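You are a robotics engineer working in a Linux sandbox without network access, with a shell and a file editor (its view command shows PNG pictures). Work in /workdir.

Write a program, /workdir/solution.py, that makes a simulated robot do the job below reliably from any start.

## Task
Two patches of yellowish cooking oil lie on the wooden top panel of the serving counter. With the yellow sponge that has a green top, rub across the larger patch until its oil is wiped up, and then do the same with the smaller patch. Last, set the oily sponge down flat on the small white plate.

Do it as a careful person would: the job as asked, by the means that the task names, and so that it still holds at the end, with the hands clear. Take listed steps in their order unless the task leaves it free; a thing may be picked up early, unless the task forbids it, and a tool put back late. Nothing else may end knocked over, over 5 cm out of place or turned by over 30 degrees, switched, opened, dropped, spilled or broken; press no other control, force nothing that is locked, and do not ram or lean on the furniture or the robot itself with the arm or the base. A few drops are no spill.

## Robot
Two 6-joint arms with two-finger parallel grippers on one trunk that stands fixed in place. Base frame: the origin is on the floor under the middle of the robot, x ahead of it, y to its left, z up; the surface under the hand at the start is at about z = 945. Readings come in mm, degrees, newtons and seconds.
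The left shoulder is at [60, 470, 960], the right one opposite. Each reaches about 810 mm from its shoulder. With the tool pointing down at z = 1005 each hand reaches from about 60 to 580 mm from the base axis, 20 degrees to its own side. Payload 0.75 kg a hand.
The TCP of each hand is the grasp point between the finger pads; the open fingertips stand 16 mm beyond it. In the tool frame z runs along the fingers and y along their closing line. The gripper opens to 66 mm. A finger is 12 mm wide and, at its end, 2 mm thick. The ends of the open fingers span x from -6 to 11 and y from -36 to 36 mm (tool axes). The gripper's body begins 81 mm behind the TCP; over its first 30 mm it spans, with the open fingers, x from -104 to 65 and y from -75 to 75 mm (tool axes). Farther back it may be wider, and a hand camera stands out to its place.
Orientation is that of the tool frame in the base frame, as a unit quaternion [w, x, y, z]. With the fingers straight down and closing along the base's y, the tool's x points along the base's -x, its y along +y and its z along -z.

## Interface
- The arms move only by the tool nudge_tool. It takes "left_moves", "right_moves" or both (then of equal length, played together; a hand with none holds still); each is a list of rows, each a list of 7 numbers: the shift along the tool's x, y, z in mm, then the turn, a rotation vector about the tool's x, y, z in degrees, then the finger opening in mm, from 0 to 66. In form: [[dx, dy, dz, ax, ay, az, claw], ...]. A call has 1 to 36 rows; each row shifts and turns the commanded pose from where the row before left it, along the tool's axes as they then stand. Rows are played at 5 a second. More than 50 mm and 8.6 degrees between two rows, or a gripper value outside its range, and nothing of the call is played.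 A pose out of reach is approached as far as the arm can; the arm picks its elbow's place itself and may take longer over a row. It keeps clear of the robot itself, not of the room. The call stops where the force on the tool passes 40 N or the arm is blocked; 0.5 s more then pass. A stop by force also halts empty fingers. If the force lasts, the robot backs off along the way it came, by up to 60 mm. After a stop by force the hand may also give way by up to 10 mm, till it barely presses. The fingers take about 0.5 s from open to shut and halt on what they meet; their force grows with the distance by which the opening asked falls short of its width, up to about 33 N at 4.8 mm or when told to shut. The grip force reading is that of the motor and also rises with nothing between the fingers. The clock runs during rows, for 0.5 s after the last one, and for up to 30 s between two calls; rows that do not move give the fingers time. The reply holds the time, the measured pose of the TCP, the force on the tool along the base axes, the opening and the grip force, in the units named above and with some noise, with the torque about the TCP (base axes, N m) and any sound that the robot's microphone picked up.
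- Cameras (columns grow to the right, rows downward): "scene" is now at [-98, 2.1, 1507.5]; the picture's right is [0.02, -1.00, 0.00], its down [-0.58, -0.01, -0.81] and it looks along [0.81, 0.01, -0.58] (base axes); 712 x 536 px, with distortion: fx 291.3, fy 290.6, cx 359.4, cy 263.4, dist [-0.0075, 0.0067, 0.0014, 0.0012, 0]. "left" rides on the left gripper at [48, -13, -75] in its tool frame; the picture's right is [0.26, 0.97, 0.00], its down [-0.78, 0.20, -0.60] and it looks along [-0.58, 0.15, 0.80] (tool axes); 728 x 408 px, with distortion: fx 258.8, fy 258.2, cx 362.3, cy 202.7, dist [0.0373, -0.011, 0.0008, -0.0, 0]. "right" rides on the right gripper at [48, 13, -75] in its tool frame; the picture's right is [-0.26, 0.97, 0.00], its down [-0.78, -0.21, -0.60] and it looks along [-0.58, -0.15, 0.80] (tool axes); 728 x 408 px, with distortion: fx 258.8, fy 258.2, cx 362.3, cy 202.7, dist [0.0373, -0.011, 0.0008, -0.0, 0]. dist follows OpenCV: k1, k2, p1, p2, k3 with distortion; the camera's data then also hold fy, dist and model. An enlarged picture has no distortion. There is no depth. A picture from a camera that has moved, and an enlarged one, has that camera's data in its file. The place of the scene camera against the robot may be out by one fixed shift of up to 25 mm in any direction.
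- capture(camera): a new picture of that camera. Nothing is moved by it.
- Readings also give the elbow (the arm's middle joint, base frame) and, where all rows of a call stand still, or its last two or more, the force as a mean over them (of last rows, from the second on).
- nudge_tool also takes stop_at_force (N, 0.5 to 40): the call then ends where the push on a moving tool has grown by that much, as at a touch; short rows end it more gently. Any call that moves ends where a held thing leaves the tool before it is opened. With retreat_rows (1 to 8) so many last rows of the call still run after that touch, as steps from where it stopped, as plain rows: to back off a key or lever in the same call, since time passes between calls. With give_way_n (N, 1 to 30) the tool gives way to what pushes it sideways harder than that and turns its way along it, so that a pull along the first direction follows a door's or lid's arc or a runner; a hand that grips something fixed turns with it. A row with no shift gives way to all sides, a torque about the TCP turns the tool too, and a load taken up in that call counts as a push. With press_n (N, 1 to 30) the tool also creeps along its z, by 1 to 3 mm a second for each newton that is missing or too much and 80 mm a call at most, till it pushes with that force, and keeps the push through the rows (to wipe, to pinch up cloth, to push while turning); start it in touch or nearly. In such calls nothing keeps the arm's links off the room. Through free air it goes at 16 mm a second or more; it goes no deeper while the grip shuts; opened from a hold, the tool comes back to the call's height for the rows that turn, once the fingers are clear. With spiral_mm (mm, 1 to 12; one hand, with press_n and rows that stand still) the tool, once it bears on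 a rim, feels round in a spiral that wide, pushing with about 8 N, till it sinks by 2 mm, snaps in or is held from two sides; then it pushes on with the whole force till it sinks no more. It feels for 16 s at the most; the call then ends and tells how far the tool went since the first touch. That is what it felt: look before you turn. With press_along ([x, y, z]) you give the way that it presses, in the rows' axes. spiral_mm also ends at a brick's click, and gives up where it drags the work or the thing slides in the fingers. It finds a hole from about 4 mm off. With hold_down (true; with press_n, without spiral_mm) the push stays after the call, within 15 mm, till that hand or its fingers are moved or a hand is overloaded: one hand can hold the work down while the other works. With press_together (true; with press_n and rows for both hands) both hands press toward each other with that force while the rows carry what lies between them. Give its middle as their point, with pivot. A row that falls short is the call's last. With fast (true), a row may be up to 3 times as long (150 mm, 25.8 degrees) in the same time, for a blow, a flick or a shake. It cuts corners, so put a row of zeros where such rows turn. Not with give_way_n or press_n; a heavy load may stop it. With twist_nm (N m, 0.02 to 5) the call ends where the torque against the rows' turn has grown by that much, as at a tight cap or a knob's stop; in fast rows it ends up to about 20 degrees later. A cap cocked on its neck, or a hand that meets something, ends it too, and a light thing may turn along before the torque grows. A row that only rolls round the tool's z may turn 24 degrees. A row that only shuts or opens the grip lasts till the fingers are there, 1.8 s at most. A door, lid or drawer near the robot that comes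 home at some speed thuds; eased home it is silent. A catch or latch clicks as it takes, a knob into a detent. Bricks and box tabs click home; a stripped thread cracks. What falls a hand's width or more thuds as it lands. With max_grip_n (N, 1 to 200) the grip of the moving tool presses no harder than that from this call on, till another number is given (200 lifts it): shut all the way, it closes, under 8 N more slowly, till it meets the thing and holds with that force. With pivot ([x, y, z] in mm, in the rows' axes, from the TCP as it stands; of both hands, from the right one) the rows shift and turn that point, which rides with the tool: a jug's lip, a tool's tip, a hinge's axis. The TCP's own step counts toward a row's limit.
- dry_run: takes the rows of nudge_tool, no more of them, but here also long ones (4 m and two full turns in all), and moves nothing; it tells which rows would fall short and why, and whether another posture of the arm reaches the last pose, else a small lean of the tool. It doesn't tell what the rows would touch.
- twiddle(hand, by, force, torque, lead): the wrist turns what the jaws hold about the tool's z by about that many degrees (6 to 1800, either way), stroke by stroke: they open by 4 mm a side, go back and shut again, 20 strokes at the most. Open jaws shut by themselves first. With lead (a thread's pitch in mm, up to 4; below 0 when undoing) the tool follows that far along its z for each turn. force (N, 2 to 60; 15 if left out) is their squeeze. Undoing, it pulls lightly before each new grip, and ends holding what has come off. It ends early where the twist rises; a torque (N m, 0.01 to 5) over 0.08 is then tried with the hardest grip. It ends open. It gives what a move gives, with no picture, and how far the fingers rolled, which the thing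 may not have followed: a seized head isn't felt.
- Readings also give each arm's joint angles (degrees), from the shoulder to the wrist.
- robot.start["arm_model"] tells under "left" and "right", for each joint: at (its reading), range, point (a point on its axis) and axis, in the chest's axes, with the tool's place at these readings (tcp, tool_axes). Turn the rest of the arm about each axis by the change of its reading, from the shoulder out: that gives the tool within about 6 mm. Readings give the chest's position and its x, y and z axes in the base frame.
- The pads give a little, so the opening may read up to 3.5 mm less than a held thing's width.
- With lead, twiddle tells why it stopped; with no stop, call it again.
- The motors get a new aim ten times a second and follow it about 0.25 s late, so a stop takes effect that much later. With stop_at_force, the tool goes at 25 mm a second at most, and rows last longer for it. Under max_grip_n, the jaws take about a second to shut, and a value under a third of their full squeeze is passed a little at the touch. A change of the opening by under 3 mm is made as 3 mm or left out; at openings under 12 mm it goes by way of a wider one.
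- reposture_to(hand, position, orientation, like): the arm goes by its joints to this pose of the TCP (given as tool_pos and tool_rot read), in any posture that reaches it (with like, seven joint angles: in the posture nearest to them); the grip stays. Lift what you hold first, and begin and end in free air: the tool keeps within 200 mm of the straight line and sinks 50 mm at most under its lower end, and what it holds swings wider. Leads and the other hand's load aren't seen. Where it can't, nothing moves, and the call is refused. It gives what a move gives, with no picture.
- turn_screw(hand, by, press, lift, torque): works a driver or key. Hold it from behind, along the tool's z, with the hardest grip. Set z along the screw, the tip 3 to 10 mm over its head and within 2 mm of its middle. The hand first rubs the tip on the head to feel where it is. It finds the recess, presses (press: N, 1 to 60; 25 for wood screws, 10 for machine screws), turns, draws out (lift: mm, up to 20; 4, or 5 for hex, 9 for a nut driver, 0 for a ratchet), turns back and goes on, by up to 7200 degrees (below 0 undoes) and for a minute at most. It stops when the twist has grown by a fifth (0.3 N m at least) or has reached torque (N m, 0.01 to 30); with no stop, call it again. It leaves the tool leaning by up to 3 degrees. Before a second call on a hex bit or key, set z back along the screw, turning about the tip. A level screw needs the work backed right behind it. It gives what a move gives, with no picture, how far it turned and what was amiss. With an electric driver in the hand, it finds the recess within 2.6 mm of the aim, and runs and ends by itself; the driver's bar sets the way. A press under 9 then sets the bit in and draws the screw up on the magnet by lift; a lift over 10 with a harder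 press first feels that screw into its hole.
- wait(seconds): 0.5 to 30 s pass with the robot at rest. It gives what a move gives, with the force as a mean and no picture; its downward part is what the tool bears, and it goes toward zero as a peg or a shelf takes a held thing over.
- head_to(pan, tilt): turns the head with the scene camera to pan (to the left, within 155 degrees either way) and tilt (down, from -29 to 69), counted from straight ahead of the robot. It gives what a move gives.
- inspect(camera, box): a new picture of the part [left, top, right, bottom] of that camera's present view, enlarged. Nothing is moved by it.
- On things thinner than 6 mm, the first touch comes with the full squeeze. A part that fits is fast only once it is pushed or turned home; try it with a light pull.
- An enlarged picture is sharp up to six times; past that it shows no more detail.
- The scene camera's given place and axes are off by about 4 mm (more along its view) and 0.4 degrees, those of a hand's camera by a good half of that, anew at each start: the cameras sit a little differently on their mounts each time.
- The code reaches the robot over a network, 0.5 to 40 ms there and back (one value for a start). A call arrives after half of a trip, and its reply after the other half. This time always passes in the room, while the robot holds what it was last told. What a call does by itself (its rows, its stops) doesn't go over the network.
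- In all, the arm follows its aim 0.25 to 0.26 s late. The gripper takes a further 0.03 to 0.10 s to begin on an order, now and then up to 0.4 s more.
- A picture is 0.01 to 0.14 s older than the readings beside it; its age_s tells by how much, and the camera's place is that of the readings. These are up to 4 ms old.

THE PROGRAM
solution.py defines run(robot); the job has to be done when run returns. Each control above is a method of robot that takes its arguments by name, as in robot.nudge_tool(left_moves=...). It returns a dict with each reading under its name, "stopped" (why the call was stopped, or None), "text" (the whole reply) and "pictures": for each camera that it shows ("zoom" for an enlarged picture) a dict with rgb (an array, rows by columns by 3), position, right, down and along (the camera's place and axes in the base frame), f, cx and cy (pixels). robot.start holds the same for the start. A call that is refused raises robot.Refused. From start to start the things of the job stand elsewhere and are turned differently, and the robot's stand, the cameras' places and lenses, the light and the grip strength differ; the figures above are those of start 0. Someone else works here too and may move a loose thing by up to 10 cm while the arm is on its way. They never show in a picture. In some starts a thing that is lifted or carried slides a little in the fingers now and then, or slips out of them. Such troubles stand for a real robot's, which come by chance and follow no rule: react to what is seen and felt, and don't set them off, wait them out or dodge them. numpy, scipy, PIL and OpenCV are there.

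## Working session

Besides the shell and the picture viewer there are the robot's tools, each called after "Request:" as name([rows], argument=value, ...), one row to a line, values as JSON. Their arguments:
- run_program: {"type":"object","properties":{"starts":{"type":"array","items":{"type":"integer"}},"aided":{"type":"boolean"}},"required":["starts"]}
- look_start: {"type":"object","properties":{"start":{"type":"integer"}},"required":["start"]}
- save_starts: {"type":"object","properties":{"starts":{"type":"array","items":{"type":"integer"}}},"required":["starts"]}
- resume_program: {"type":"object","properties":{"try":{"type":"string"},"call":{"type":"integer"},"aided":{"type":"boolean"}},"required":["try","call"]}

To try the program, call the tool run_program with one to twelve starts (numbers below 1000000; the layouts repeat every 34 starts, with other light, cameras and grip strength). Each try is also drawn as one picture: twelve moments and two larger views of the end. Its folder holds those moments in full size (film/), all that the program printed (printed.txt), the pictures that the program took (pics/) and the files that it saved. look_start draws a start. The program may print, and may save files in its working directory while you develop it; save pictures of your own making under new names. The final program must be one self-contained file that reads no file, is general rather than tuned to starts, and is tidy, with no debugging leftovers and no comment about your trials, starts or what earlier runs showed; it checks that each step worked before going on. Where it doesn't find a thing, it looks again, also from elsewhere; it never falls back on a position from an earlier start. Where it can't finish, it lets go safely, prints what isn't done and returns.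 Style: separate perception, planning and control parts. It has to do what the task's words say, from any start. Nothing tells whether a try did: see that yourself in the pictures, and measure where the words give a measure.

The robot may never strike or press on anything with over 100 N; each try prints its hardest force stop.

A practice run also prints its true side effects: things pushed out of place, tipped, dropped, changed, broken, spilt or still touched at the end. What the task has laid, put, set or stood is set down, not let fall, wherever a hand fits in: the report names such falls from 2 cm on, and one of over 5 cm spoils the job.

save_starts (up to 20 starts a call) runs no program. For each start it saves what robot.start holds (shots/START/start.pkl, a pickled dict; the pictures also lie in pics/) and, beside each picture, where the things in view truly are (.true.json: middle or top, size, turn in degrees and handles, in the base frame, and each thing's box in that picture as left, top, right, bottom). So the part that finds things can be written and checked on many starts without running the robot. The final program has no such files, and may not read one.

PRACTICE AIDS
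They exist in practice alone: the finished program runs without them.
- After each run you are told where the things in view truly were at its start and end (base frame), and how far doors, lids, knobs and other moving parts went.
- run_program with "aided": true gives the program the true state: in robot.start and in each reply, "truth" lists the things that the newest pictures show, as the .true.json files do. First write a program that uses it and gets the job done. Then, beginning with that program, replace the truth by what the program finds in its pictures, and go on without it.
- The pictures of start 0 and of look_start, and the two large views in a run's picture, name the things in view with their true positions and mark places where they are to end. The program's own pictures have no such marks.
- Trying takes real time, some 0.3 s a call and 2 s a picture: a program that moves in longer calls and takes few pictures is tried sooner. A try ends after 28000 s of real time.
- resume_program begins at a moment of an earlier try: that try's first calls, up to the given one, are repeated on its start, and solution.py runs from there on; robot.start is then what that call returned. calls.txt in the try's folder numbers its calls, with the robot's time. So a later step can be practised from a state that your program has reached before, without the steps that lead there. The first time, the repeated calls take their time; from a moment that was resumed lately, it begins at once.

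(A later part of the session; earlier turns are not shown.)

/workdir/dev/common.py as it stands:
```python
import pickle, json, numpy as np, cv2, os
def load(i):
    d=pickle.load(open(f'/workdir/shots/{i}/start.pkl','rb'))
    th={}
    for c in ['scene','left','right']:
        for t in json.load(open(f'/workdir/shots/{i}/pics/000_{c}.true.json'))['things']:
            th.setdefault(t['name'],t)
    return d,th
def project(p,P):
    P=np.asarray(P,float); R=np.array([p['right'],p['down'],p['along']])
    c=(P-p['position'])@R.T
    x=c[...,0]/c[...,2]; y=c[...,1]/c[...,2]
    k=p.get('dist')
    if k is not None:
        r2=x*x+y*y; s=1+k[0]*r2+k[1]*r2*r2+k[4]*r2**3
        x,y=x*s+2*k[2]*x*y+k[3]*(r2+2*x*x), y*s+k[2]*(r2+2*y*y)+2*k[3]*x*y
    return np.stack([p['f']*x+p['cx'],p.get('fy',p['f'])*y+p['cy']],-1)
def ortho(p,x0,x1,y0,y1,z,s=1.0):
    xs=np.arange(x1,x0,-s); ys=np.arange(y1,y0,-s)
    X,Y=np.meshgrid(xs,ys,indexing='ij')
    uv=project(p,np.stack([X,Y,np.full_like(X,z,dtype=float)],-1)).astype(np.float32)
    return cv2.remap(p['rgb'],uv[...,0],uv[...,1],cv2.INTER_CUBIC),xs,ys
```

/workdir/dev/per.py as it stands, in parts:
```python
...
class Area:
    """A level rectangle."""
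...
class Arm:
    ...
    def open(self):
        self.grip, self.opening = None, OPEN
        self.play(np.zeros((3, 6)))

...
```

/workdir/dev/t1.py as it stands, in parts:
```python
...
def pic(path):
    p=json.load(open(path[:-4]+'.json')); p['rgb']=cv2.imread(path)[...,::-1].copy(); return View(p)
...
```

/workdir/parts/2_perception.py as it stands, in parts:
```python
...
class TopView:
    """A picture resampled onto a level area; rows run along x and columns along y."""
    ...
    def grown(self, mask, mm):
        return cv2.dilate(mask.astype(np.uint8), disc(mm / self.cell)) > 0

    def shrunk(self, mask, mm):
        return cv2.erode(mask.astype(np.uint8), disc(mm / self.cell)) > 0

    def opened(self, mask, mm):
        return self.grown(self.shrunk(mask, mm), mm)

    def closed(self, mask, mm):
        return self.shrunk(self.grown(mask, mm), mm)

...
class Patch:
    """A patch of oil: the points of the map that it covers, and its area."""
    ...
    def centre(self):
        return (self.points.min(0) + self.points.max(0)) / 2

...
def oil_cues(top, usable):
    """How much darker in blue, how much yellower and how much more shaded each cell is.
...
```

View /workdir/dev/v.png

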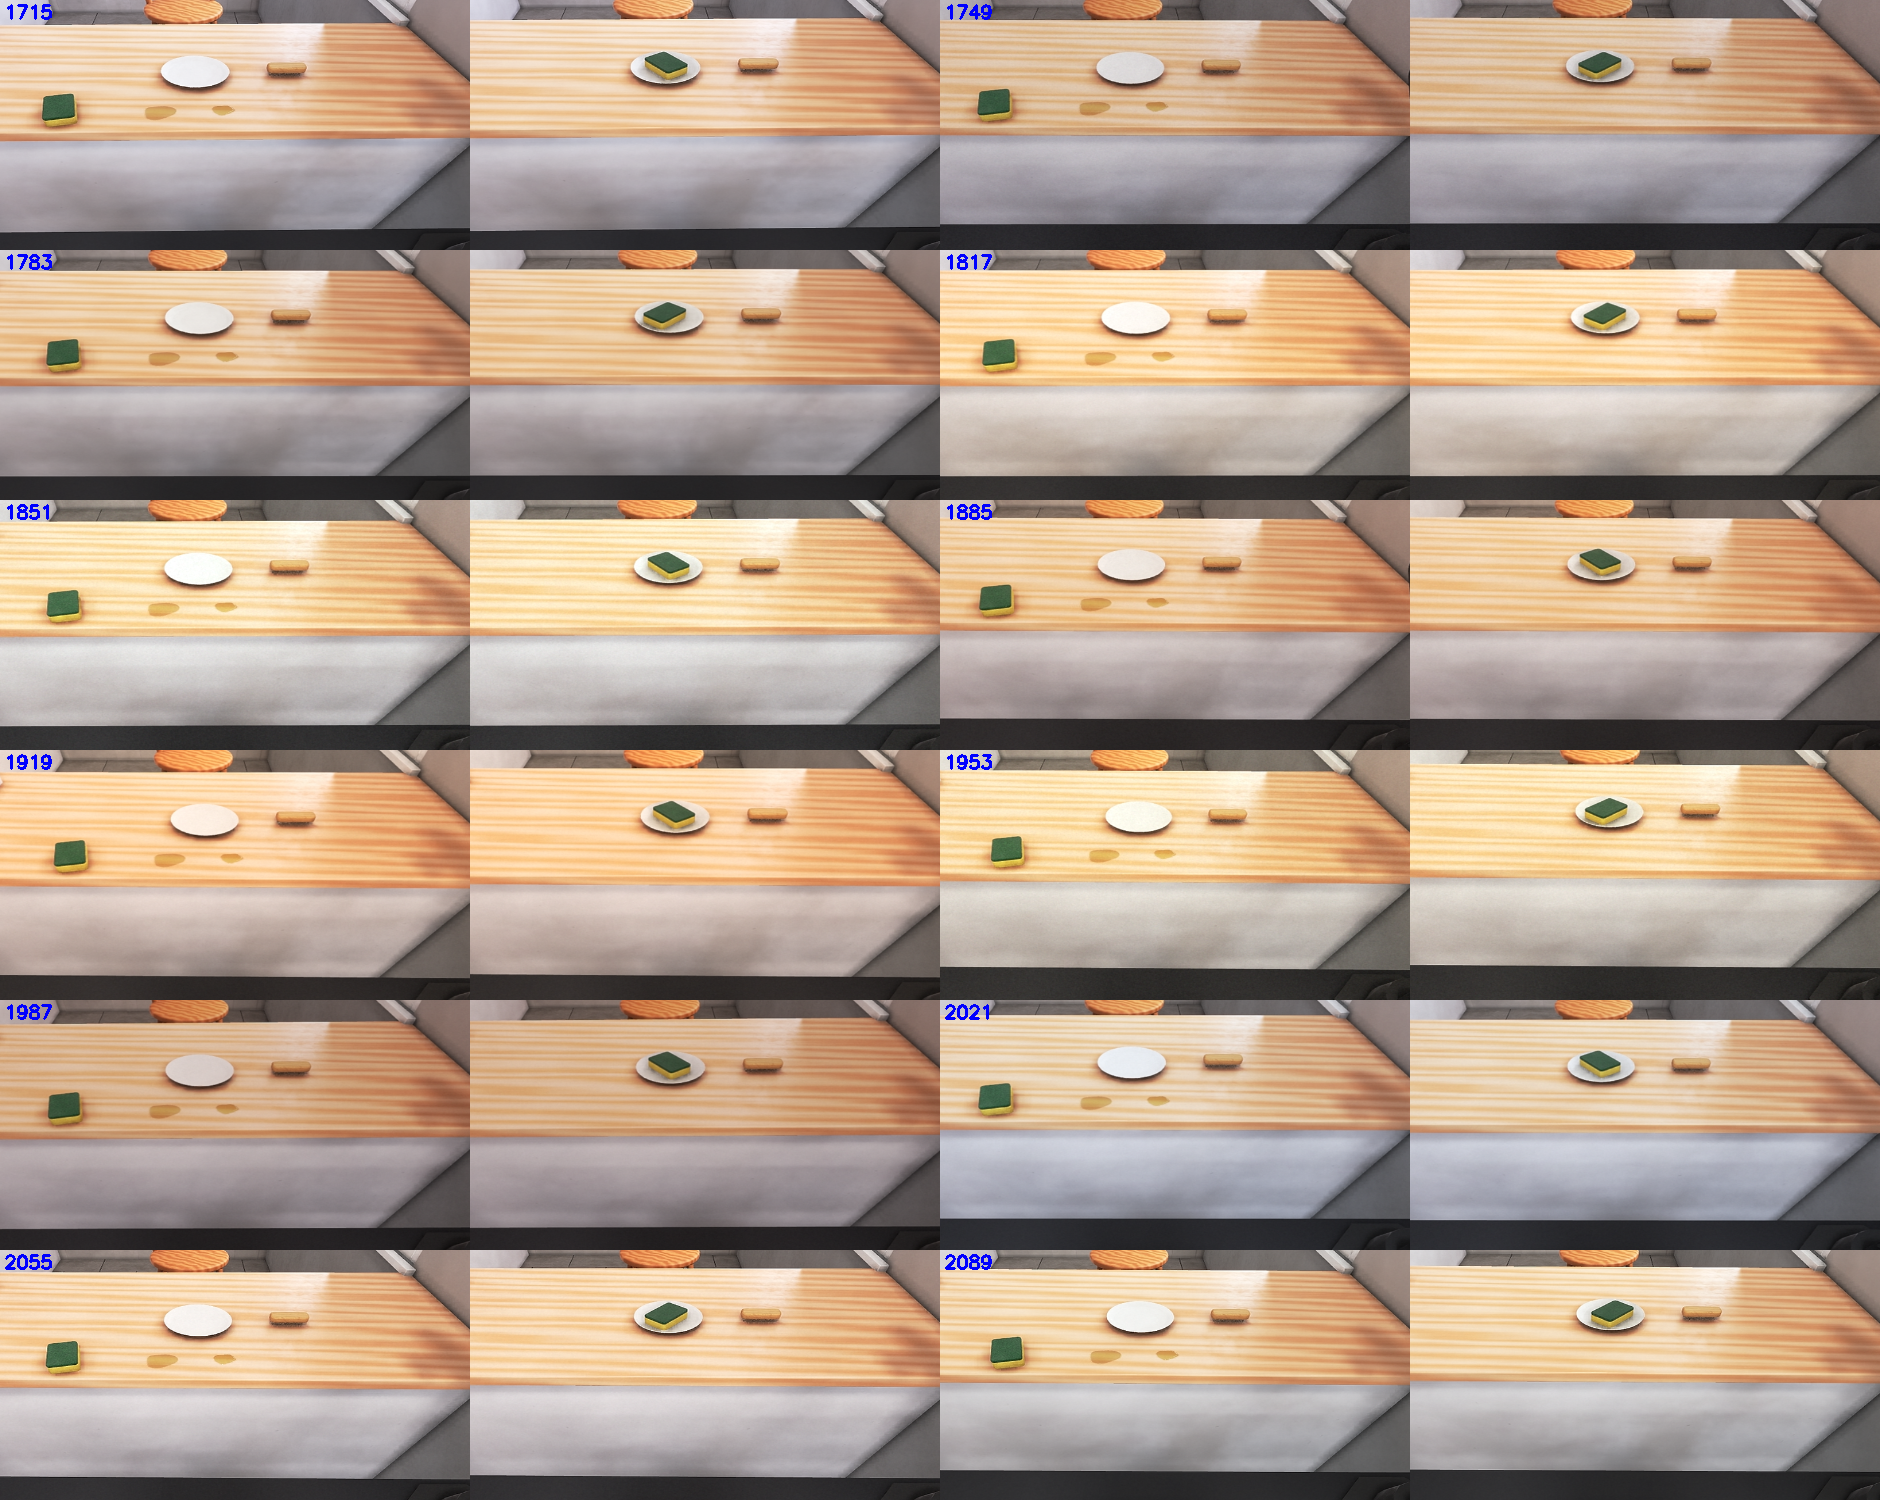

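View /workdir/runs/038_start1953/film.png

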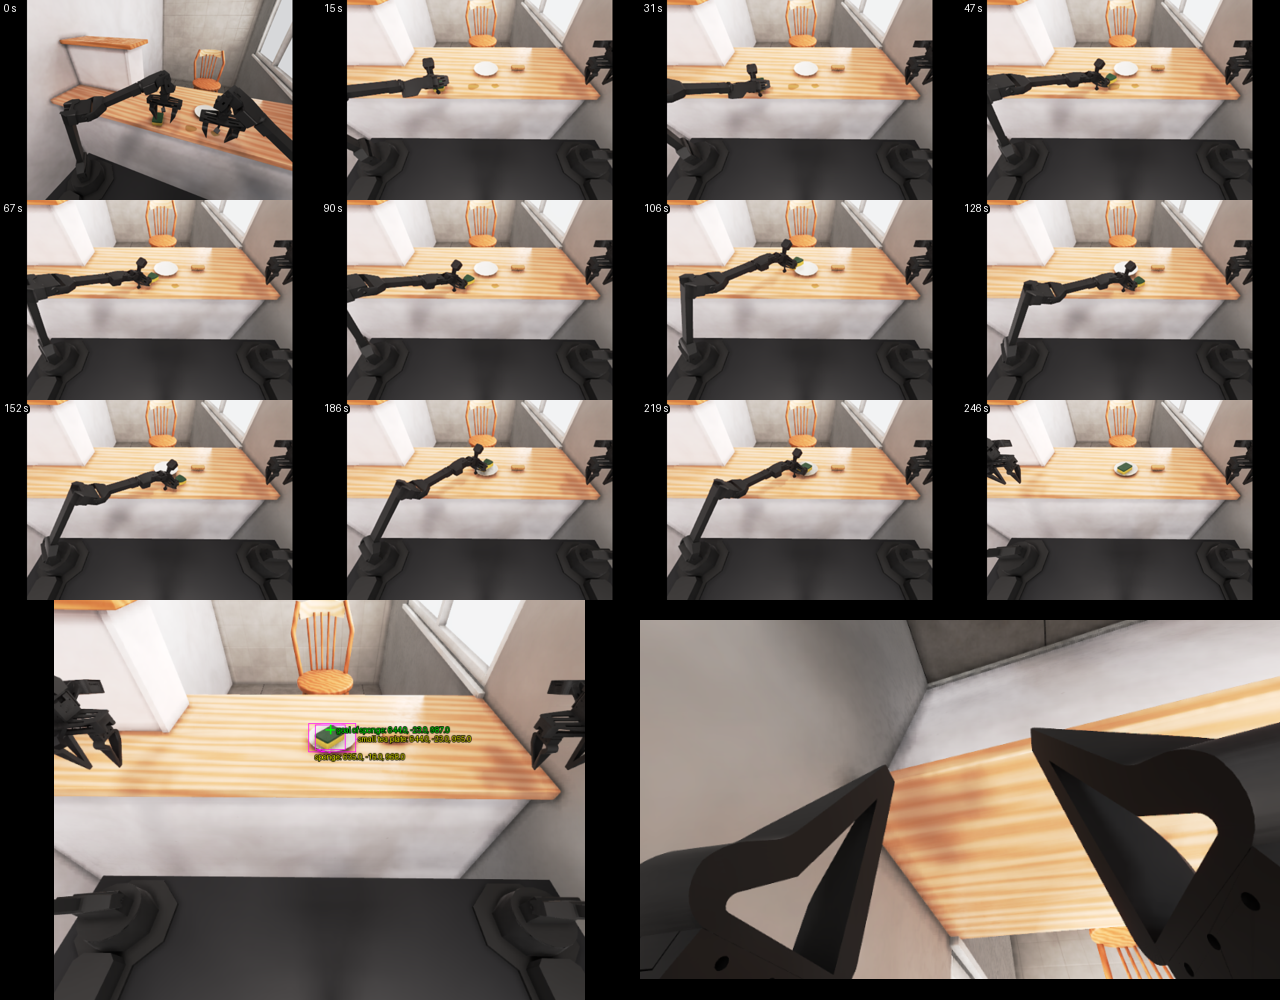

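Request:
run_program(starts=[73519,190447,255861,318290,402773,487106,561938,630482,719655,804217,886349,971024])

```text
start 73519: the program ran to its end; ended at 191 s after 136 calls; force stops 0; side effects: none; picture: runs/039_start73519/film.png
truly, at the start (base frame, mm): sponge middle [391.0, 79.0, 961.0]; small tea plate middle [682.0, -154.0, 955.0], turned 178.0 degrees; nail brush middle [600.0, -400.0, 962.0], turned -90.0 degrees
truly, at the end (base frame, mm): sponge middle [683.0, -152.0, 967.0]; small tea plate middle [682.0, -154.0, 955.0], turned 178.0 degrees; nail brush middle [600.0, -400.0, 962.0], turned -90.0 degrees
done: wipe up the larger patch
done: wipe up the smaller patch
done: set the sponge down on the plate

start 190447: the program ran to its end; ended at 266 s after 215 calls; force stops 0; side effects: none; picture: runs/039_start190447/film.png
truly, at the start (base frame, mm): sponge middle [373.0, 66.0, 961.0]; small tea plate middle [596.0, -177.0, 955.0], turned 45.0 degrees; nail brush middle [550.0, -500.0, 962.0], turned -90.0 degrees
truly, at the end (base frame, mm): sponge middle [603.0, -185.0, 968.0]; small tea plate middle [596.0, -177.0, 955.0], turned 45.0 degrees; nail brush middle [550.0, -500.0, 962.0], turned -90.0 degrees
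done: wipe up the larger patch
done: wipe up the smaller patch
done: set the sponge down on the plate

start 255861: the program ran to its end; ended at 212 s after 148 calls; force stops 0; side effects: none; picture: runs/039_start255861/film.png
truly, at the start (base frame, mm): sponge middle [391.0, 79.0, 961.0]; small tea plate middle [682.0, -154.0, 955.0], turned 178.0 degrees; nail brush middle [600.0, -400.0, 962.0], turned -90.0 degrees
truly, at the end (base frame, mm): sponge middle [682.0, -151.0, 967.0]; small tea plate middle [682.0, -154.0, 955.0], turned 178.0 degrees; nail brush middle [600.0, -400.0, 962.0], turned -90.0 degrees
done: wipe up the larger patch
done: wipe up the smaller patch
done: set the sponge down on the plate

start 318290: the program ran to its end; ended at 225 s after 173 calls; force stops 0; side effects: none; picture: runs/039_start318290/film.png
truly, at the start (base frame, mm): sponge middle [404.0, 41.0, 961.0]; small tea plate middle [614.0, 5.0, 955.0], turned -131.0 degrees; nail brush middle [600.0, -400.0, 962.0], turned -90.0 degrees
truly, at the end (base frame, mm): sponge middle [615.0, 2.0, 967.0]; small tea plate middle [614.0, 5.0, 955.0], turned -131.0 degrees; nail brush middle [600.0, -400.0, 962.0], turned -90.0 degrees
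done: wipe up the larger patch
done: wipe up the smaller patch
done: set the sponge down on the plate

start 402773: the program ran to its end; ended at 192 s after 145 calls; force stops 0; side effects: none; picture: runs/039_start402773/film.png
truly, at the start (base frame, mm): sponge middle [405.0, -24.0, 961.0]; small tea plate middle [592.0, -245.0, 955.0], turned -163.0 degrees; nail brush middle [550.0, -500.0, 962.0], turned -90.0 degrees
truly, at the end (base frame, mm): sponge middle [590.0, -243.0, 967.0]; small tea plate middle [592.0, -245.0, 955.0], turned -163.0 degrees; nail brush middle [550.0, -500.0, 962.0], turned -90.0 degrees
done: wipe up the larger patch
done: wipe up the smaller patch
done: set the sponge down on the plate

start 487106: the program ran to its end; ended at 242 s after 169 calls; force stops 0; side effects: none; picture: runs/039_start487106/film.png
truly, at the start (base frame, mm): sponge middle [298.0, 247.0, 961.0]; small tea plate middle [558.0, 105.0, 955.0], turned -129.0 degrees; nail brush middle [500.0, -300.0, 962.0], turned -90.0 degrees
truly, at the end (base frame, mm): sponge middle [553.0, 105.0, 967.0]; small tea plate middle [558.0, 105.0, 955.0], turned -129.0 degrees; nail brush middle [500.0, -300.0, 962.0], turned -90.0 degrees
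done: wipe up the larger patch
done: wipe up the smaller patch
done: set the sponge down on the plate

start 561938: the program ran to its end; ended at 16 s after 26 calls; force stops 0; side effects: sponge was laid on the spill, not wiped over it; picture: runs/039_start561938/film.png
truly, at the start (base frame, mm): sponge middle [347.0, 10.0, 961.0]; small tea plate middle [570.0, -167.0, 955.0], turned 105.0 degrees; nail brush middle [550.0, -450.0, 962.0], turned -90.0 degrees
truly, at the end (base frame, mm): sponge middle [347.0, 10.0, 961.0]; small tea plate middle [570.0, -167.0, 955.0], turned 105.0 degrees; nail brush middle [550.0, -450.0, 962.0], turned -90.0 degrees
Stopped: could not find both patches of oil. Not done: wipe up the larger patch; wipe up the smaller patch; set the sponge down on the plate.

start 630482: the program ran to its end; ended at 215 s after 154 calls; force stops 0; side effects: none; picture: runs/039_start630482/film.png
truly, at the start (base frame, mm): sponge middle [347.0, 10.0, 961.0]; small tea plate middle [570.0, -167.0, 955.0], turned 105.0 degrees; nail brush middle [550.0, -450.0, 962.0], turned -90.0 degrees
truly, at the end (base frame, mm): sponge middle [570.0, -170.0, 967.0]; small tea plate middle [570.0, -167.0, 955.0], turned 105.0 degrees; nail brush middle [550.0, -450.0, 962.0], turned -90.0 degrees
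done: wipe up the larger patch
done: wipe up the smaller patch
done: set the sponge down on the plate

start 719655: the program ran to its end; ended at 208 s after 149 calls; force stops 0; side effects: none; picture: runs/039_start719655/film.png
truly, at the start (base frame, mm): sponge middle [391.0, 79.0, 961.0]; small tea plate middle [682.0, -154.0, 955.0], turned 178.0 degrees; nail brush middle [600.0, -400.0, 962.0], turned -90.0 degrees
truly, at the end (base frame, mm): sponge middle [684.0, -150.0, 967.0]; small tea plate middle [682.0, -154.0, 955.0], turned 178.0 degrees; nail brush middle [600.0, -400.0, 962.0], turned -90.0 degrees
done: wipe up the larger patch
done: wipe up the smaller patch
done: set the sponge down on the plate

start 804217: the program ran to its end; ended at 411 s after 397 calls; force stops 0; side effects: none; picture: runs/039_start804217/film.png
truly, at the start (base frame, mm): sponge middle [469.0, 272.0, 961.0]; small tea plate middle [644.0, -23.0, 955.0], turned -88.0 degrees; nail brush middle [650.0, -250.0, 962.0], turned -90.0 degrees
truly, at the end (base frame, mm): sponge middle [643.0, -21.0, 967.0]; small tea plate middle [644.0, -23.0, 955.0], turned -88.0 degrees
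done: wipe up the larger patch
done: wipe up the smaller patch
done: set the sponge down on the plate

start 886349: the program ran to its end; ended at 207 s after 161 calls; force stops 0; side effects: none; picture: runs/039_start886349/film.png
truly, at the start (base frame, mm): sponge middle [303.0, 72.0, 961.0]; small tea plate middle [567.0, -206.0, 955.0], turned -88.0 degrees; nail brush middle [500.0, -400.0, 962.0], turned -90.0 degrees
truly, at the end (base frame, mm): sponge middle [573.0, -204.0, 967.0]; small tea plate middle [567.0, -206.0, 955.0], turned -88.0 degrees; nail brush middle [500.0, -400.0, 962.0], turned -90.0 degrees
done: wipe up the larger patch
done: wipe up the smaller patch
done: set the sponge down on the plate

start 971024: the program ran to its end; ended at 205 s after 155 calls; force stops 0; side effects: none; picture: runs/039_start971024/film.png
truly, at the start (base frame, mm): sponge middle [442.0, -41.0, 961.0]; small tea plate middle [544.0, -245.0, 955.0], turned 179.0 degrees; nail brush middle [550.0, -500.0, 962.0], turned -90.0 degrees
truly, at the end (base frame, mm): sponge middle [535.0, -245.0, 968.0]; small tea plate middle [544.0, -245.0, 955.0], turned 179.0 degrees; nail brush middle [550.0, -500.0, 962.0], turned -90.0 degrees
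done: wipe up the larger patch
done: wipe up the smaller patch
done: set the sponge down on the plate
```

```bash
cd /workdir/dev; cat t23.py; ls ../runs/038_start1953/pics | tail -30
```

```text
# before/after crops of the counter from the film's first and last moments
import sys,glob,cv2,numpy as np
ims=[]
for d in sorted(glob.glob(f'/workdir/runs/{sys.argv[1]}_start*'),key=lambda x:int(x.split('start')[-1])):
    z=sorted(glob.glob(d+'/pics/*_zoom.png'))
    a=cv2.imread(z[0]); b=cv2.imread(z[-2])
    row=[]
    for im in (a,b):
        h,w=im.shape[:2]; im=im[int(h*.15):int(h*.9),int(w*.12):int(w*.95)]
        row.append(cv2.resize(im,(470,250)))
    r=np.hstack(row); cv2.putText(r,d.split('start')[-1],(4,18),0,.6,(255,0,0),2); ims.append(r)
while len(ims)%2: ims.append(ims[0]*0)
cv2.imwrite('/workdir/dev/v.png',np.vstack([np.hstack(ims[i:i+2]) for i in range(0,len(ims),2)]))
164_zoom.json
164_zoom.png
169_left.json
169_left.png
178_left.json
178_left.png
180_left.json
180_left.png
182_left.json
182_left.png
184_left.json
184_left.png
187_left.json
187_left.png
189_left.json
189_left.png
193_left.json
193_left.png
203_left.json
203_left.png
205_left.json
205_left.png
207_left.json
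207_left.png
212_zoom.json
212_zoom.png
213_zoom.json
213_zoom.png
214_zoom.json
214_zoom.png
```

```bash
cd /workdir; cat runs/039_start561938/calls.txt | tr '\n' ';'; ls runs/039_start561938/pics/*.png; cat dev/t1.py | head -40
```

```text
1 1.6 s nudge_tool;2 3.9 s nudge_tool;3 5.2 s head_to;4 6.2 s wait;5 6.2 s capture;6 6.3 s inspect;7 6.4 s inspect;8 6.4 s inspect;9 6.5 s inspect;10 6.5 s inspect;11 7.9 s head_to;12 8.9 s wait;13 8.9 s capture;14 9.0 s inspect;15 10.5 s head_to;16 11.5 s wait;17 11.5 s capture;18 11.6 s inspect;19 12.9 s head_to;20 13.9 s wait;21 13.9 s capture;22 14.0 s inspect;23 15.3 s head_to;24 16.3 s wait;25 16.4 s capture;26 16.4 s inspect;runs/039_start561938/pics/000_left.png
runs/039_start561938/pics/000_right.png
runs/039_start561938/pics/000_scene.png
runs/039_start561938/pics/006_scene.png
runs/039_start561938/pics/007_zoom.png
runs/039_start561938/pics/008_zoom.png
runs/039_start561938/pics/009_zoom.png
runs/039_start561938/pics/010_zoom.png
runs/039_start561938/pics/011_zoom.png
runs/039_start561938/pics/014_scene.png
runs/039_start561938/pics/015_zoom.png
runs/039_start561938/pics/018_scene.png
runs/039_start561938/pics/019_zoom.png
runs/039_start561938/pics/022_scene.png
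runs/039_start561938/pics/023_zoom.png
runs/039_start561938/pics/026_scene.png
runs/039_start561938/pics/027_zoom.png
from per import *
from common import load
import json,glob,time
def pic(path):
    p=json.load(open(path[:-4]+'.json')); p['rgb']=cv2.imread(path)[...,::-1].copy(); return View(p)
if __name__=='__main__':
  np.set_printoptions(precision=1,suppress=True,linewidth=200)
  A=Area(np.array([180.,-520]),np.array([880.,420]),945.)
  items=[(int(f.split('start')[1].split('/')[0]),pic(f)) for f in sorted(glob.glob('../runs/006_start*/pics/*zoom.png'))]
  items+=[(i,View(load(i)[0]['pictures']['scene'])) for i in range(40)]
  for i,v in items:
    d,th=load(i); t=time.time()
    s=spot_sponge(v,945.); s2=s and fit_sponge(v,green_outline(v),s,.3,20.)
    z=s2.position[2] if s2 else 945.
    A.z=z
    pl=find_plate(v,A); oil=find_oil(v,A)
    es=s2.position-[*th['sponge']['centre'][:2],945] if s2 else None
    ep=None if pl is None else pl-[*th['small tea plate']['centre'][:2],945]
    mounts=[]
    for h in HANDS:
        q=d[h+'_tool_rot']; tool=Pose(np.array(d[h+'_tool_pos']),Rotation.from_quat([*q[1:],q[0]]).as_matrix())
        mounts.append(camera_on_tool(View(d['pictures'][h]),tool) is not None)
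    print(i,'sp',es,'pl-sp',None if ep is None or es is None else (ep-es)[:2],[(*p.centre[:2].round().astype(int).tolist(),int(p.area)) for p in oil],'' if all(mounts) else mounts)
```

View /workdir/runs/039_start561938/pics/011_zoom.png

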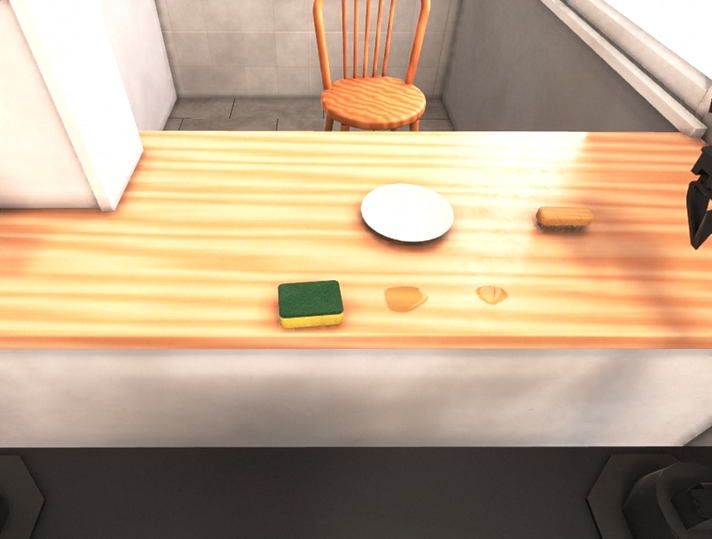

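```bash
cd /workdir/dev; cat > t43.py <<'EOF'
from t1 import *
import sys
def cands(view, area):
    top = TopView(view, area, 2.0)
    by_sponge = top.grown(top.opened(top.green, 4.0), 38.0)
    usable = top.shrunk(top.bright, 4.0) & ~by_sponge
    darker, yellower, shade = oil_cues(top, usable)
    stained = usable & (darker > 0.15)
    cores = top.opened(top.closed(stained & (yellower > 0.0), 4.0), 6.0)
    labels, count = ndimage.label(ndimage.binary_fill_holes(cores))
    out=[]
    for core in (labels == k for k in range(1, count + 1)):
        mask = core | (stained & top.grown(core, 6.0))
        patch = Patch(top.points[mask], mask.sum() * top.cell ** 2)
        border = top.grown(mask, 20.0) & ~mask & top.seen & ~by_sponge
        out.append(dict(c=patch.centre[:2].round(),area=patch.area,comp=patch.area/patch.radius**2,r=patch.radius,y=yellower[core].mean(),d75=np.percentile(darker[core], 75),
            sharp=np.median(darker[top.grown(mask, 8.0) & ~top.grown(mask, 2.0)]),sh=np.mean(shade[border] > 0.25)))
    return out,(top,darker,yellower,stained,cores)
def show(c): return ' '.join(f'{k}={v:.3f}' if k!='c' else str(v) for k,v in c.items())
if __name__=='__main__':
    A=Area(np.array([180.,-520]),np.array([860.,420]),945.)
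    ims=[]
    for n in ('011','015','019','023','027'):
        out,(top,d,y,st,co)=cands(pic(f'../runs/039_start561938/pics/{n}_zoom.png'),A)
        print(n)
        for c in out: print('  ',show(c))
        f=lambda a:np.clip(a,0,255).astype(np.uint8)[20:130,100:290][::-1,::-1]
        ims.append(np.hstack([f(np.exp(top.log)[...,::-1]-4),*(cv2.cvtColor(f(a),cv2.COLOR_GRAY2BGR) for a in (d*400+60,y*800+100,st*120+co*120))]))
    cv2.imwrite('v.png',cv2.resize(np.vstack(ims),None,fx=2,fy=2,interpolation=cv2.INTER_NEAREST))
EOF
python3 t43.py
```

```text
011
   [ 364. -276.] area=1208.000 comp=1.776 r=26.077 y=0.070 d75=0.404 sharp=-0.011 sh=0.000
   [ 361. -137.] area=2372.000 comp=1.805 r=36.249 y=0.055 d75=0.549 sharp=0.079 sh=0.000
   [ 552. -418.] area=448.000 comp=1.931 r=15.232 y=0.081 d75=0.510 sharp=0.351 sh=0.368
   [ 580. -269.] area=1008.000 comp=1.544 r=25.554 y=0.054 d75=0.271 sharp=0.082 sh=0.000
   [ 577. -302.] area=504.000 comp=1.351 r=19.313 y=0.047 d75=0.193 sharp=0.104 sh=0.000
   [ 663. -504.] area=1564.000 comp=0.880 r=42.154 y=0.036 d75=0.274 sharp=0.124 sh=0.000
   [ 707. -513.] area=204.000 comp=1.200 r=13.038 y=0.035 d75=0.171 sharp=0.119 sh=0.000
015
   [ 368. -276.] area=1264.000 comp=2.013 r=25.060 y=0.073 d75=0.384 sharp=-0.025 sh=0.000
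   [ 365. -138.] area=2276.000 comp=1.782 r=35.735 y=0.050 d75=0.549 sharp=0.086 sh=0.000
   [ 557. -421.] area=576.000 comp=1.665 r=18.601 y=0.069 d75=0.453 sharp=0.176 sh=0.339
   [ 581. -288.] area=2408.000 comp=1.352 r=42.202 y=0.066 d75=0.282 sharp=0.074 sh=0.000
   [ 660. -506.] area=1240.000 comp=0.831 r=38.626 y=0.028 d75=0.282 sharp=0.114 sh=0.000
019
   [ 362. -276.] area=1212.000 comp=1.782 r=26.077 y=0.074 d75=0.518 sharp=-0.005 sh=0.000
   [ 359. -138.] area=2416.000 comp=1.823 r=36.401 y=0.063 d75=0.552 sharp=0.065 sh=0.000
   [ 672. -502.] area=2272.000 comp=0.768 r=54.406 y=0.041 d75=0.264 sharp=0.113 sh=0.000
023
   [ 363. -276.] area=1184.000 comp=1.670 r=26.627 y=0.064 d75=0.416 sharp=-0.008 sh=0.000
   [ 360. -138.] area=2324.000 comp=1.719 r=36.770 y=0.054 d75=0.536 sharp=0.084 sh=0.000
   [ 550. -418.] area=464.000 comp=2.000 r=15.232 y=0.080 d75=0.418 sharp=0.358 sh=0.360
   [ 581. -269.] area=984.000 comp=1.613 r=24.698 y=0.045 d75=0.253 sharp=0.080 sh=0.000
   [ 576. -302.] area=396.000 comp=1.356 r=17.088 y=0.052 d75=0.180 sharp=0.109 sh=0.000
   [ 674. -504.] area=1868.000 comp=0.730 r=50.596 y=0.033 d75=0.247 sharp=0.119 sh=0.000
027
   [ 364. -276.] area=1236.000 comp=1.818 r=26.077 y=0.068 d75=0.408 sharp=-0.014 sh=0.000
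   [ 362. -137.] area=2372.000 comp=1.924 r=35.114 y=0.055 d75=0.549 sharp=0.079 sh=0.000
   [ 552. -421.] area=600.000 comp=1.846 r=18.028 y=0.084 d75=0.513 sharp=0.313 sh=0.361
   [ 578. -270.] area=1076.000 comp=1.394 r=27.785 y=0.051 d75=0.268 sharp=0.084 sh=0.000
   [ 576. -301.] area=504.000 comp=1.186 r=20.616 y=0.043 d75=0.188 sharp=0.107 sh=0.000
   [ 664. -504.] area=1572.000 comp=0.847 r=43.081 y=0.036 d75=0.273 sharp=0.126 sh=0.000
   [ 708. -513.] area=220.000 comp=1.140 r=13.892 y=0.027 d75=0.174 sharp=0.119 sh=0.000
```

View /workdir/dev/v.png

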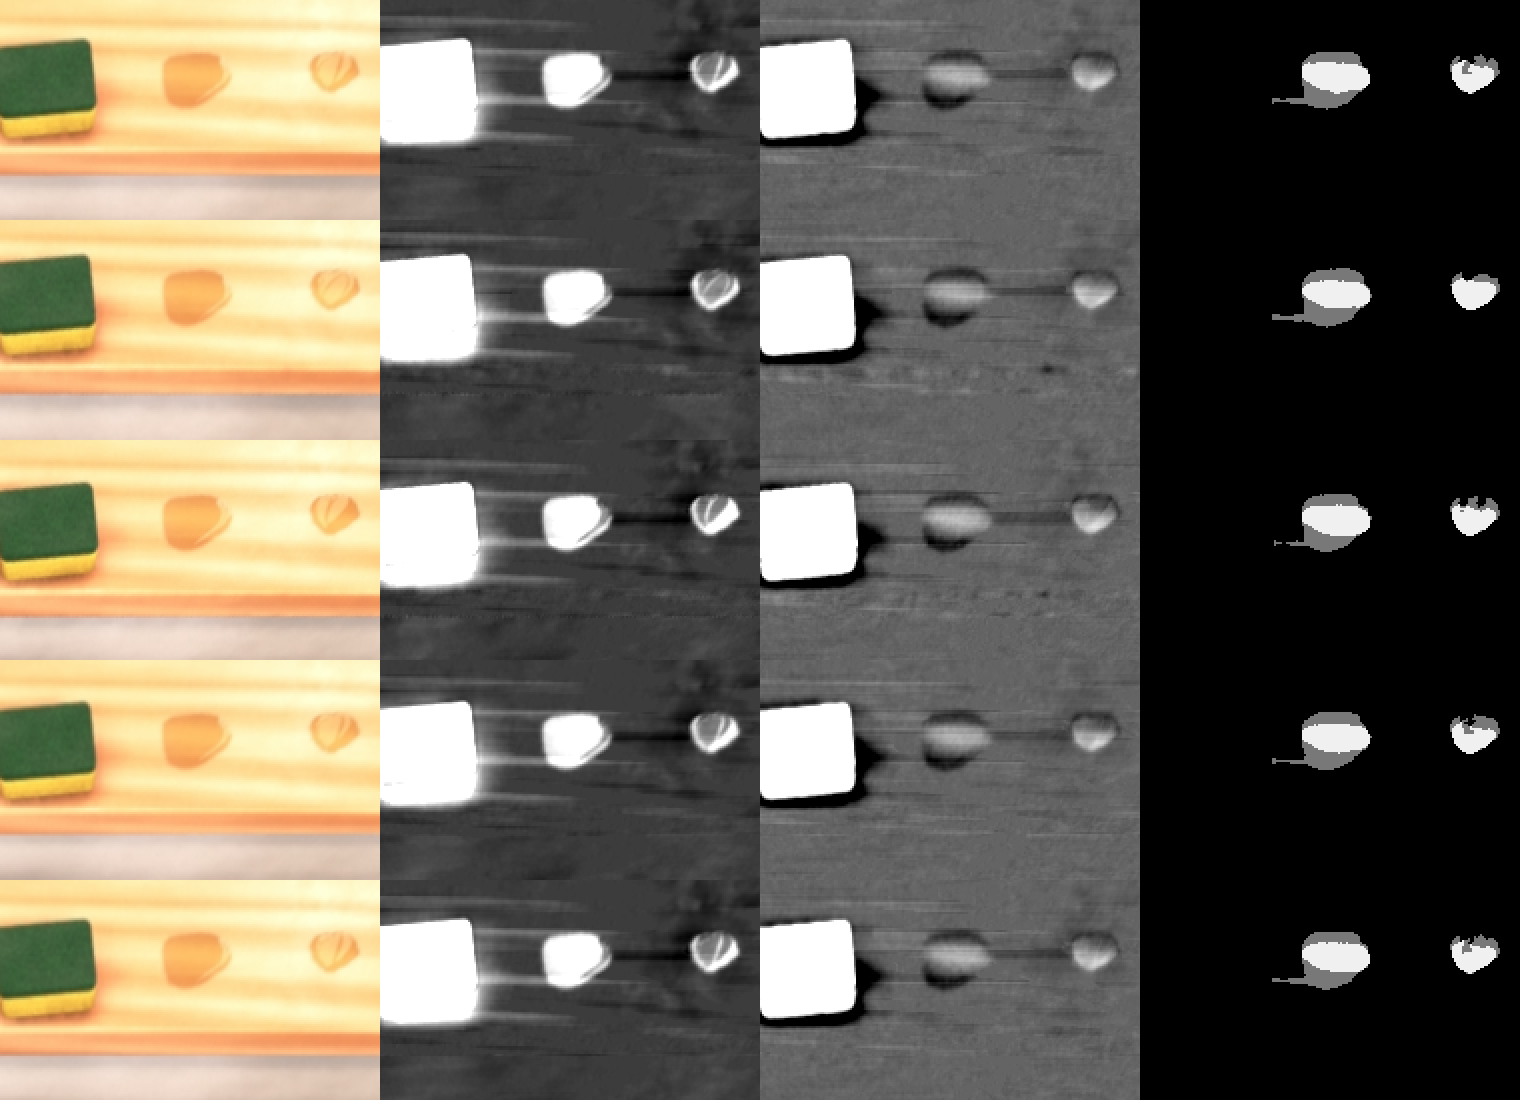

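```bash
cd /workdir/dev; cat > t44.py <<'EOF'
# survey pictures of all runs: (start, path)
from t1 import *
import pickle,os
LAY=pickle.load(open('layouts.pkl','rb'))
def surveys(first=12):
    out={}
    for d in sorted(glob.glob('../runs/*_start*')):
        if int(d.split('/')[-1][:3])<first: continue
        z=sorted(glob.glob(d+'/pics/*_zoom.png'))
        if len(z)>=5 and int(os.path.basename(z[0])[:3])<12: out[int(d.split('start')[1])]=z[0]
    return out
if __name__=='__main__':
    S=surveys(); print(len(S)); rows=[]
    for n,f in S.items():
        v=pic(f); b=LAY[n%34]['big']
        top=TopView(v,Area(b[:2]+[-50,-200],b[:2]+[70,60],945.),2.0)
        rgb=np.exp(top.log)-4
        rows.append((n,*np.median(rgb.reshape(-1,3),0).round(),(rgb[...,0]>252).mean()))
    rows=np.array(rows); np.set_printoptions(precision=2,suppress=True,linewidth=200)
    o=rows[np.argsort(rows[:,2])]
    print(o[:6]); print(o[-14:]); print(np.percentile(rows[:,1:],[0,10,50,90,100],axis=0))
    print(rows[np.argsort(rows[:,4])][-10:])
EOF
python3 t44.py; cat ../runs/039_start561938/pics/011_zoom.json; nproc
```

```text
175
[[     1.    175.    149.    118.      0.]
 [   314.    192.    158.    117.      0.]
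 [   334.    202.    168.    127.      0.]
 [  1987.    214.    172.    131.      0.]
 [   309.    219.    174.    129.      0.]
 [102014.    201.    175.    144.      0.]]
[[   118.      255.      225.      192.        0.78]
 [   165.      254.      225.      179.        0.83]
 [   117.      255.      225.      180.        0.81]
 [   213.      254.      226.      174.        0.84]
 [    23.      254.      227.      191.        0.75]
 [   108.      254.      228.      177.        0.84]
 [   124.      251.      228.      185.        0.44]
 [   107.      255.      232.      177.        0.83]
 [   329.      255.      234.      181.        0.88]
 [561938.      255.      235.      175.        0.91]
 [   148.      254.      237.      184.        0.82]
 [   113.      254.      242.      193.        0.81]
 [    15.      255.      249.      203.        0.88]
 [   114.      254.      254.      218.        0.95]]
[[175.   149.   117.     0.  ]
 [222.   189.   142.     0.  ]
 [239.   205.   161.     0.  ]
 [254.   223.   178.     0.81]
 [255.   254.   218.     0.95]]
[[   161.      254.      224.      165.        0.83]
 [   418.      255.      224.      185.        0.83]
 [   165.      254.      225.      179.        0.83]
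 [   108.      254.      228.      177.        0.84]
 [   213.      254.      226.      174.        0.84]
 [   142.      255.      182.      120.        0.84]
 [    15.      255.      249.      203.        0.88]
 [   329.      255.      234.      181.        0.88]
 [561938.      255.      235.      175.        0.91]
 [   114.      254.      254.      218.        0.95]]
{"position": [-110.6, -0.1, 1485.4], "right": [-0.0011, -1.0, 0.0], "down": [-0.7427, 0.0008, -0.6696], "along": [0.6696, -0.0008, -0.7427], "f": 453.3, "cx": 319.2, "cy": 290.2, "age_s": 0.016}2
```

Request:
save_starts(starts=[5000,5001,5002,5003,5004,5005,5006,5007,5008,5009,5010,5011,5012,5013,5014,5015,5016,5017,5018,5019])

```text
shots/5000: start.pkl, pics/000_scene.true.json, pics/000_right.true.json, pics/000_left.true.json
shots/5001: start.pkl, pics/000_scene.true.json, pics/000_right.true.json, pics/000_left.true.json
shots/5002: start.pkl, pics/000_scene.true.json, pics/000_right.true.json, pics/000_left.true.json
shots/5003: start.pkl, pics/000_scene.true.json, pics/000_right.true.json, pics/000_left.true.json
shots/5004: start.pkl, pics/000_scene.true.json, pics/000_right.true.json, pics/000_left.true.json
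shots/5005: start.pkl, pics/000_scene.true.json, pics/000_right.true.json, pics/000_left.true.json
shots/5006: start.pkl, pics/000_scene.true.json, pics/000_right.true.json, pics/000_left.true.json
shots/5007: start.pkl, pics/000_scene.true.json, pics/000_right.true.json, pics/000_left.true.json
shots/5008: start.pkl, pics/000_scene.true.json, pics/000_right.true.json, pics/000_left.true.json
shots/5009: start.pkl, pics/000_scene.true.json, pics/000_right.true.json, pics/000_left.true.json
shots/5010: start.pkl, pics/000_scene.true.json, pics/000_right.true.json, pics/000_left.true.json
shots/5011: start.pkl, pics/000_scene.true.json, pics/000_right.true.json, pics/000_left.true.json
shots/5012: start.pkl, pics/000_scene.true.json, pics/000_right.true.json, pics/000_left.true.json
shots/5013: start.pkl, pics/000_scene.true.json, pics/000_right.true.json, pics/000_left.true.json
shots/5014: start.pkl, pics/000_scene.true.json, pics/000_right.true.json, pics/000_left.true.json
shots/5015: start.pkl, pics/000_scene.true.json, pics/000_right.true.json, pics/000_left.true.json
shots/5016: start.pkl, pics/000_scene.true.json, pics/000_right.true.json, pics/000_left.true.json
shots/5017: start.pkl, pics/000_scene.true.json, pics/000_right.true.json, pics/000_left.true.json
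shots/5018: start.pkl, pics/000_scene.true.json, pics/000_right.true.json, pics/000_left.true.json
shots/5019: start.pkl, pics/000_scene.true.json, pics/000_right.true.json, pics/000_left.true.json
```

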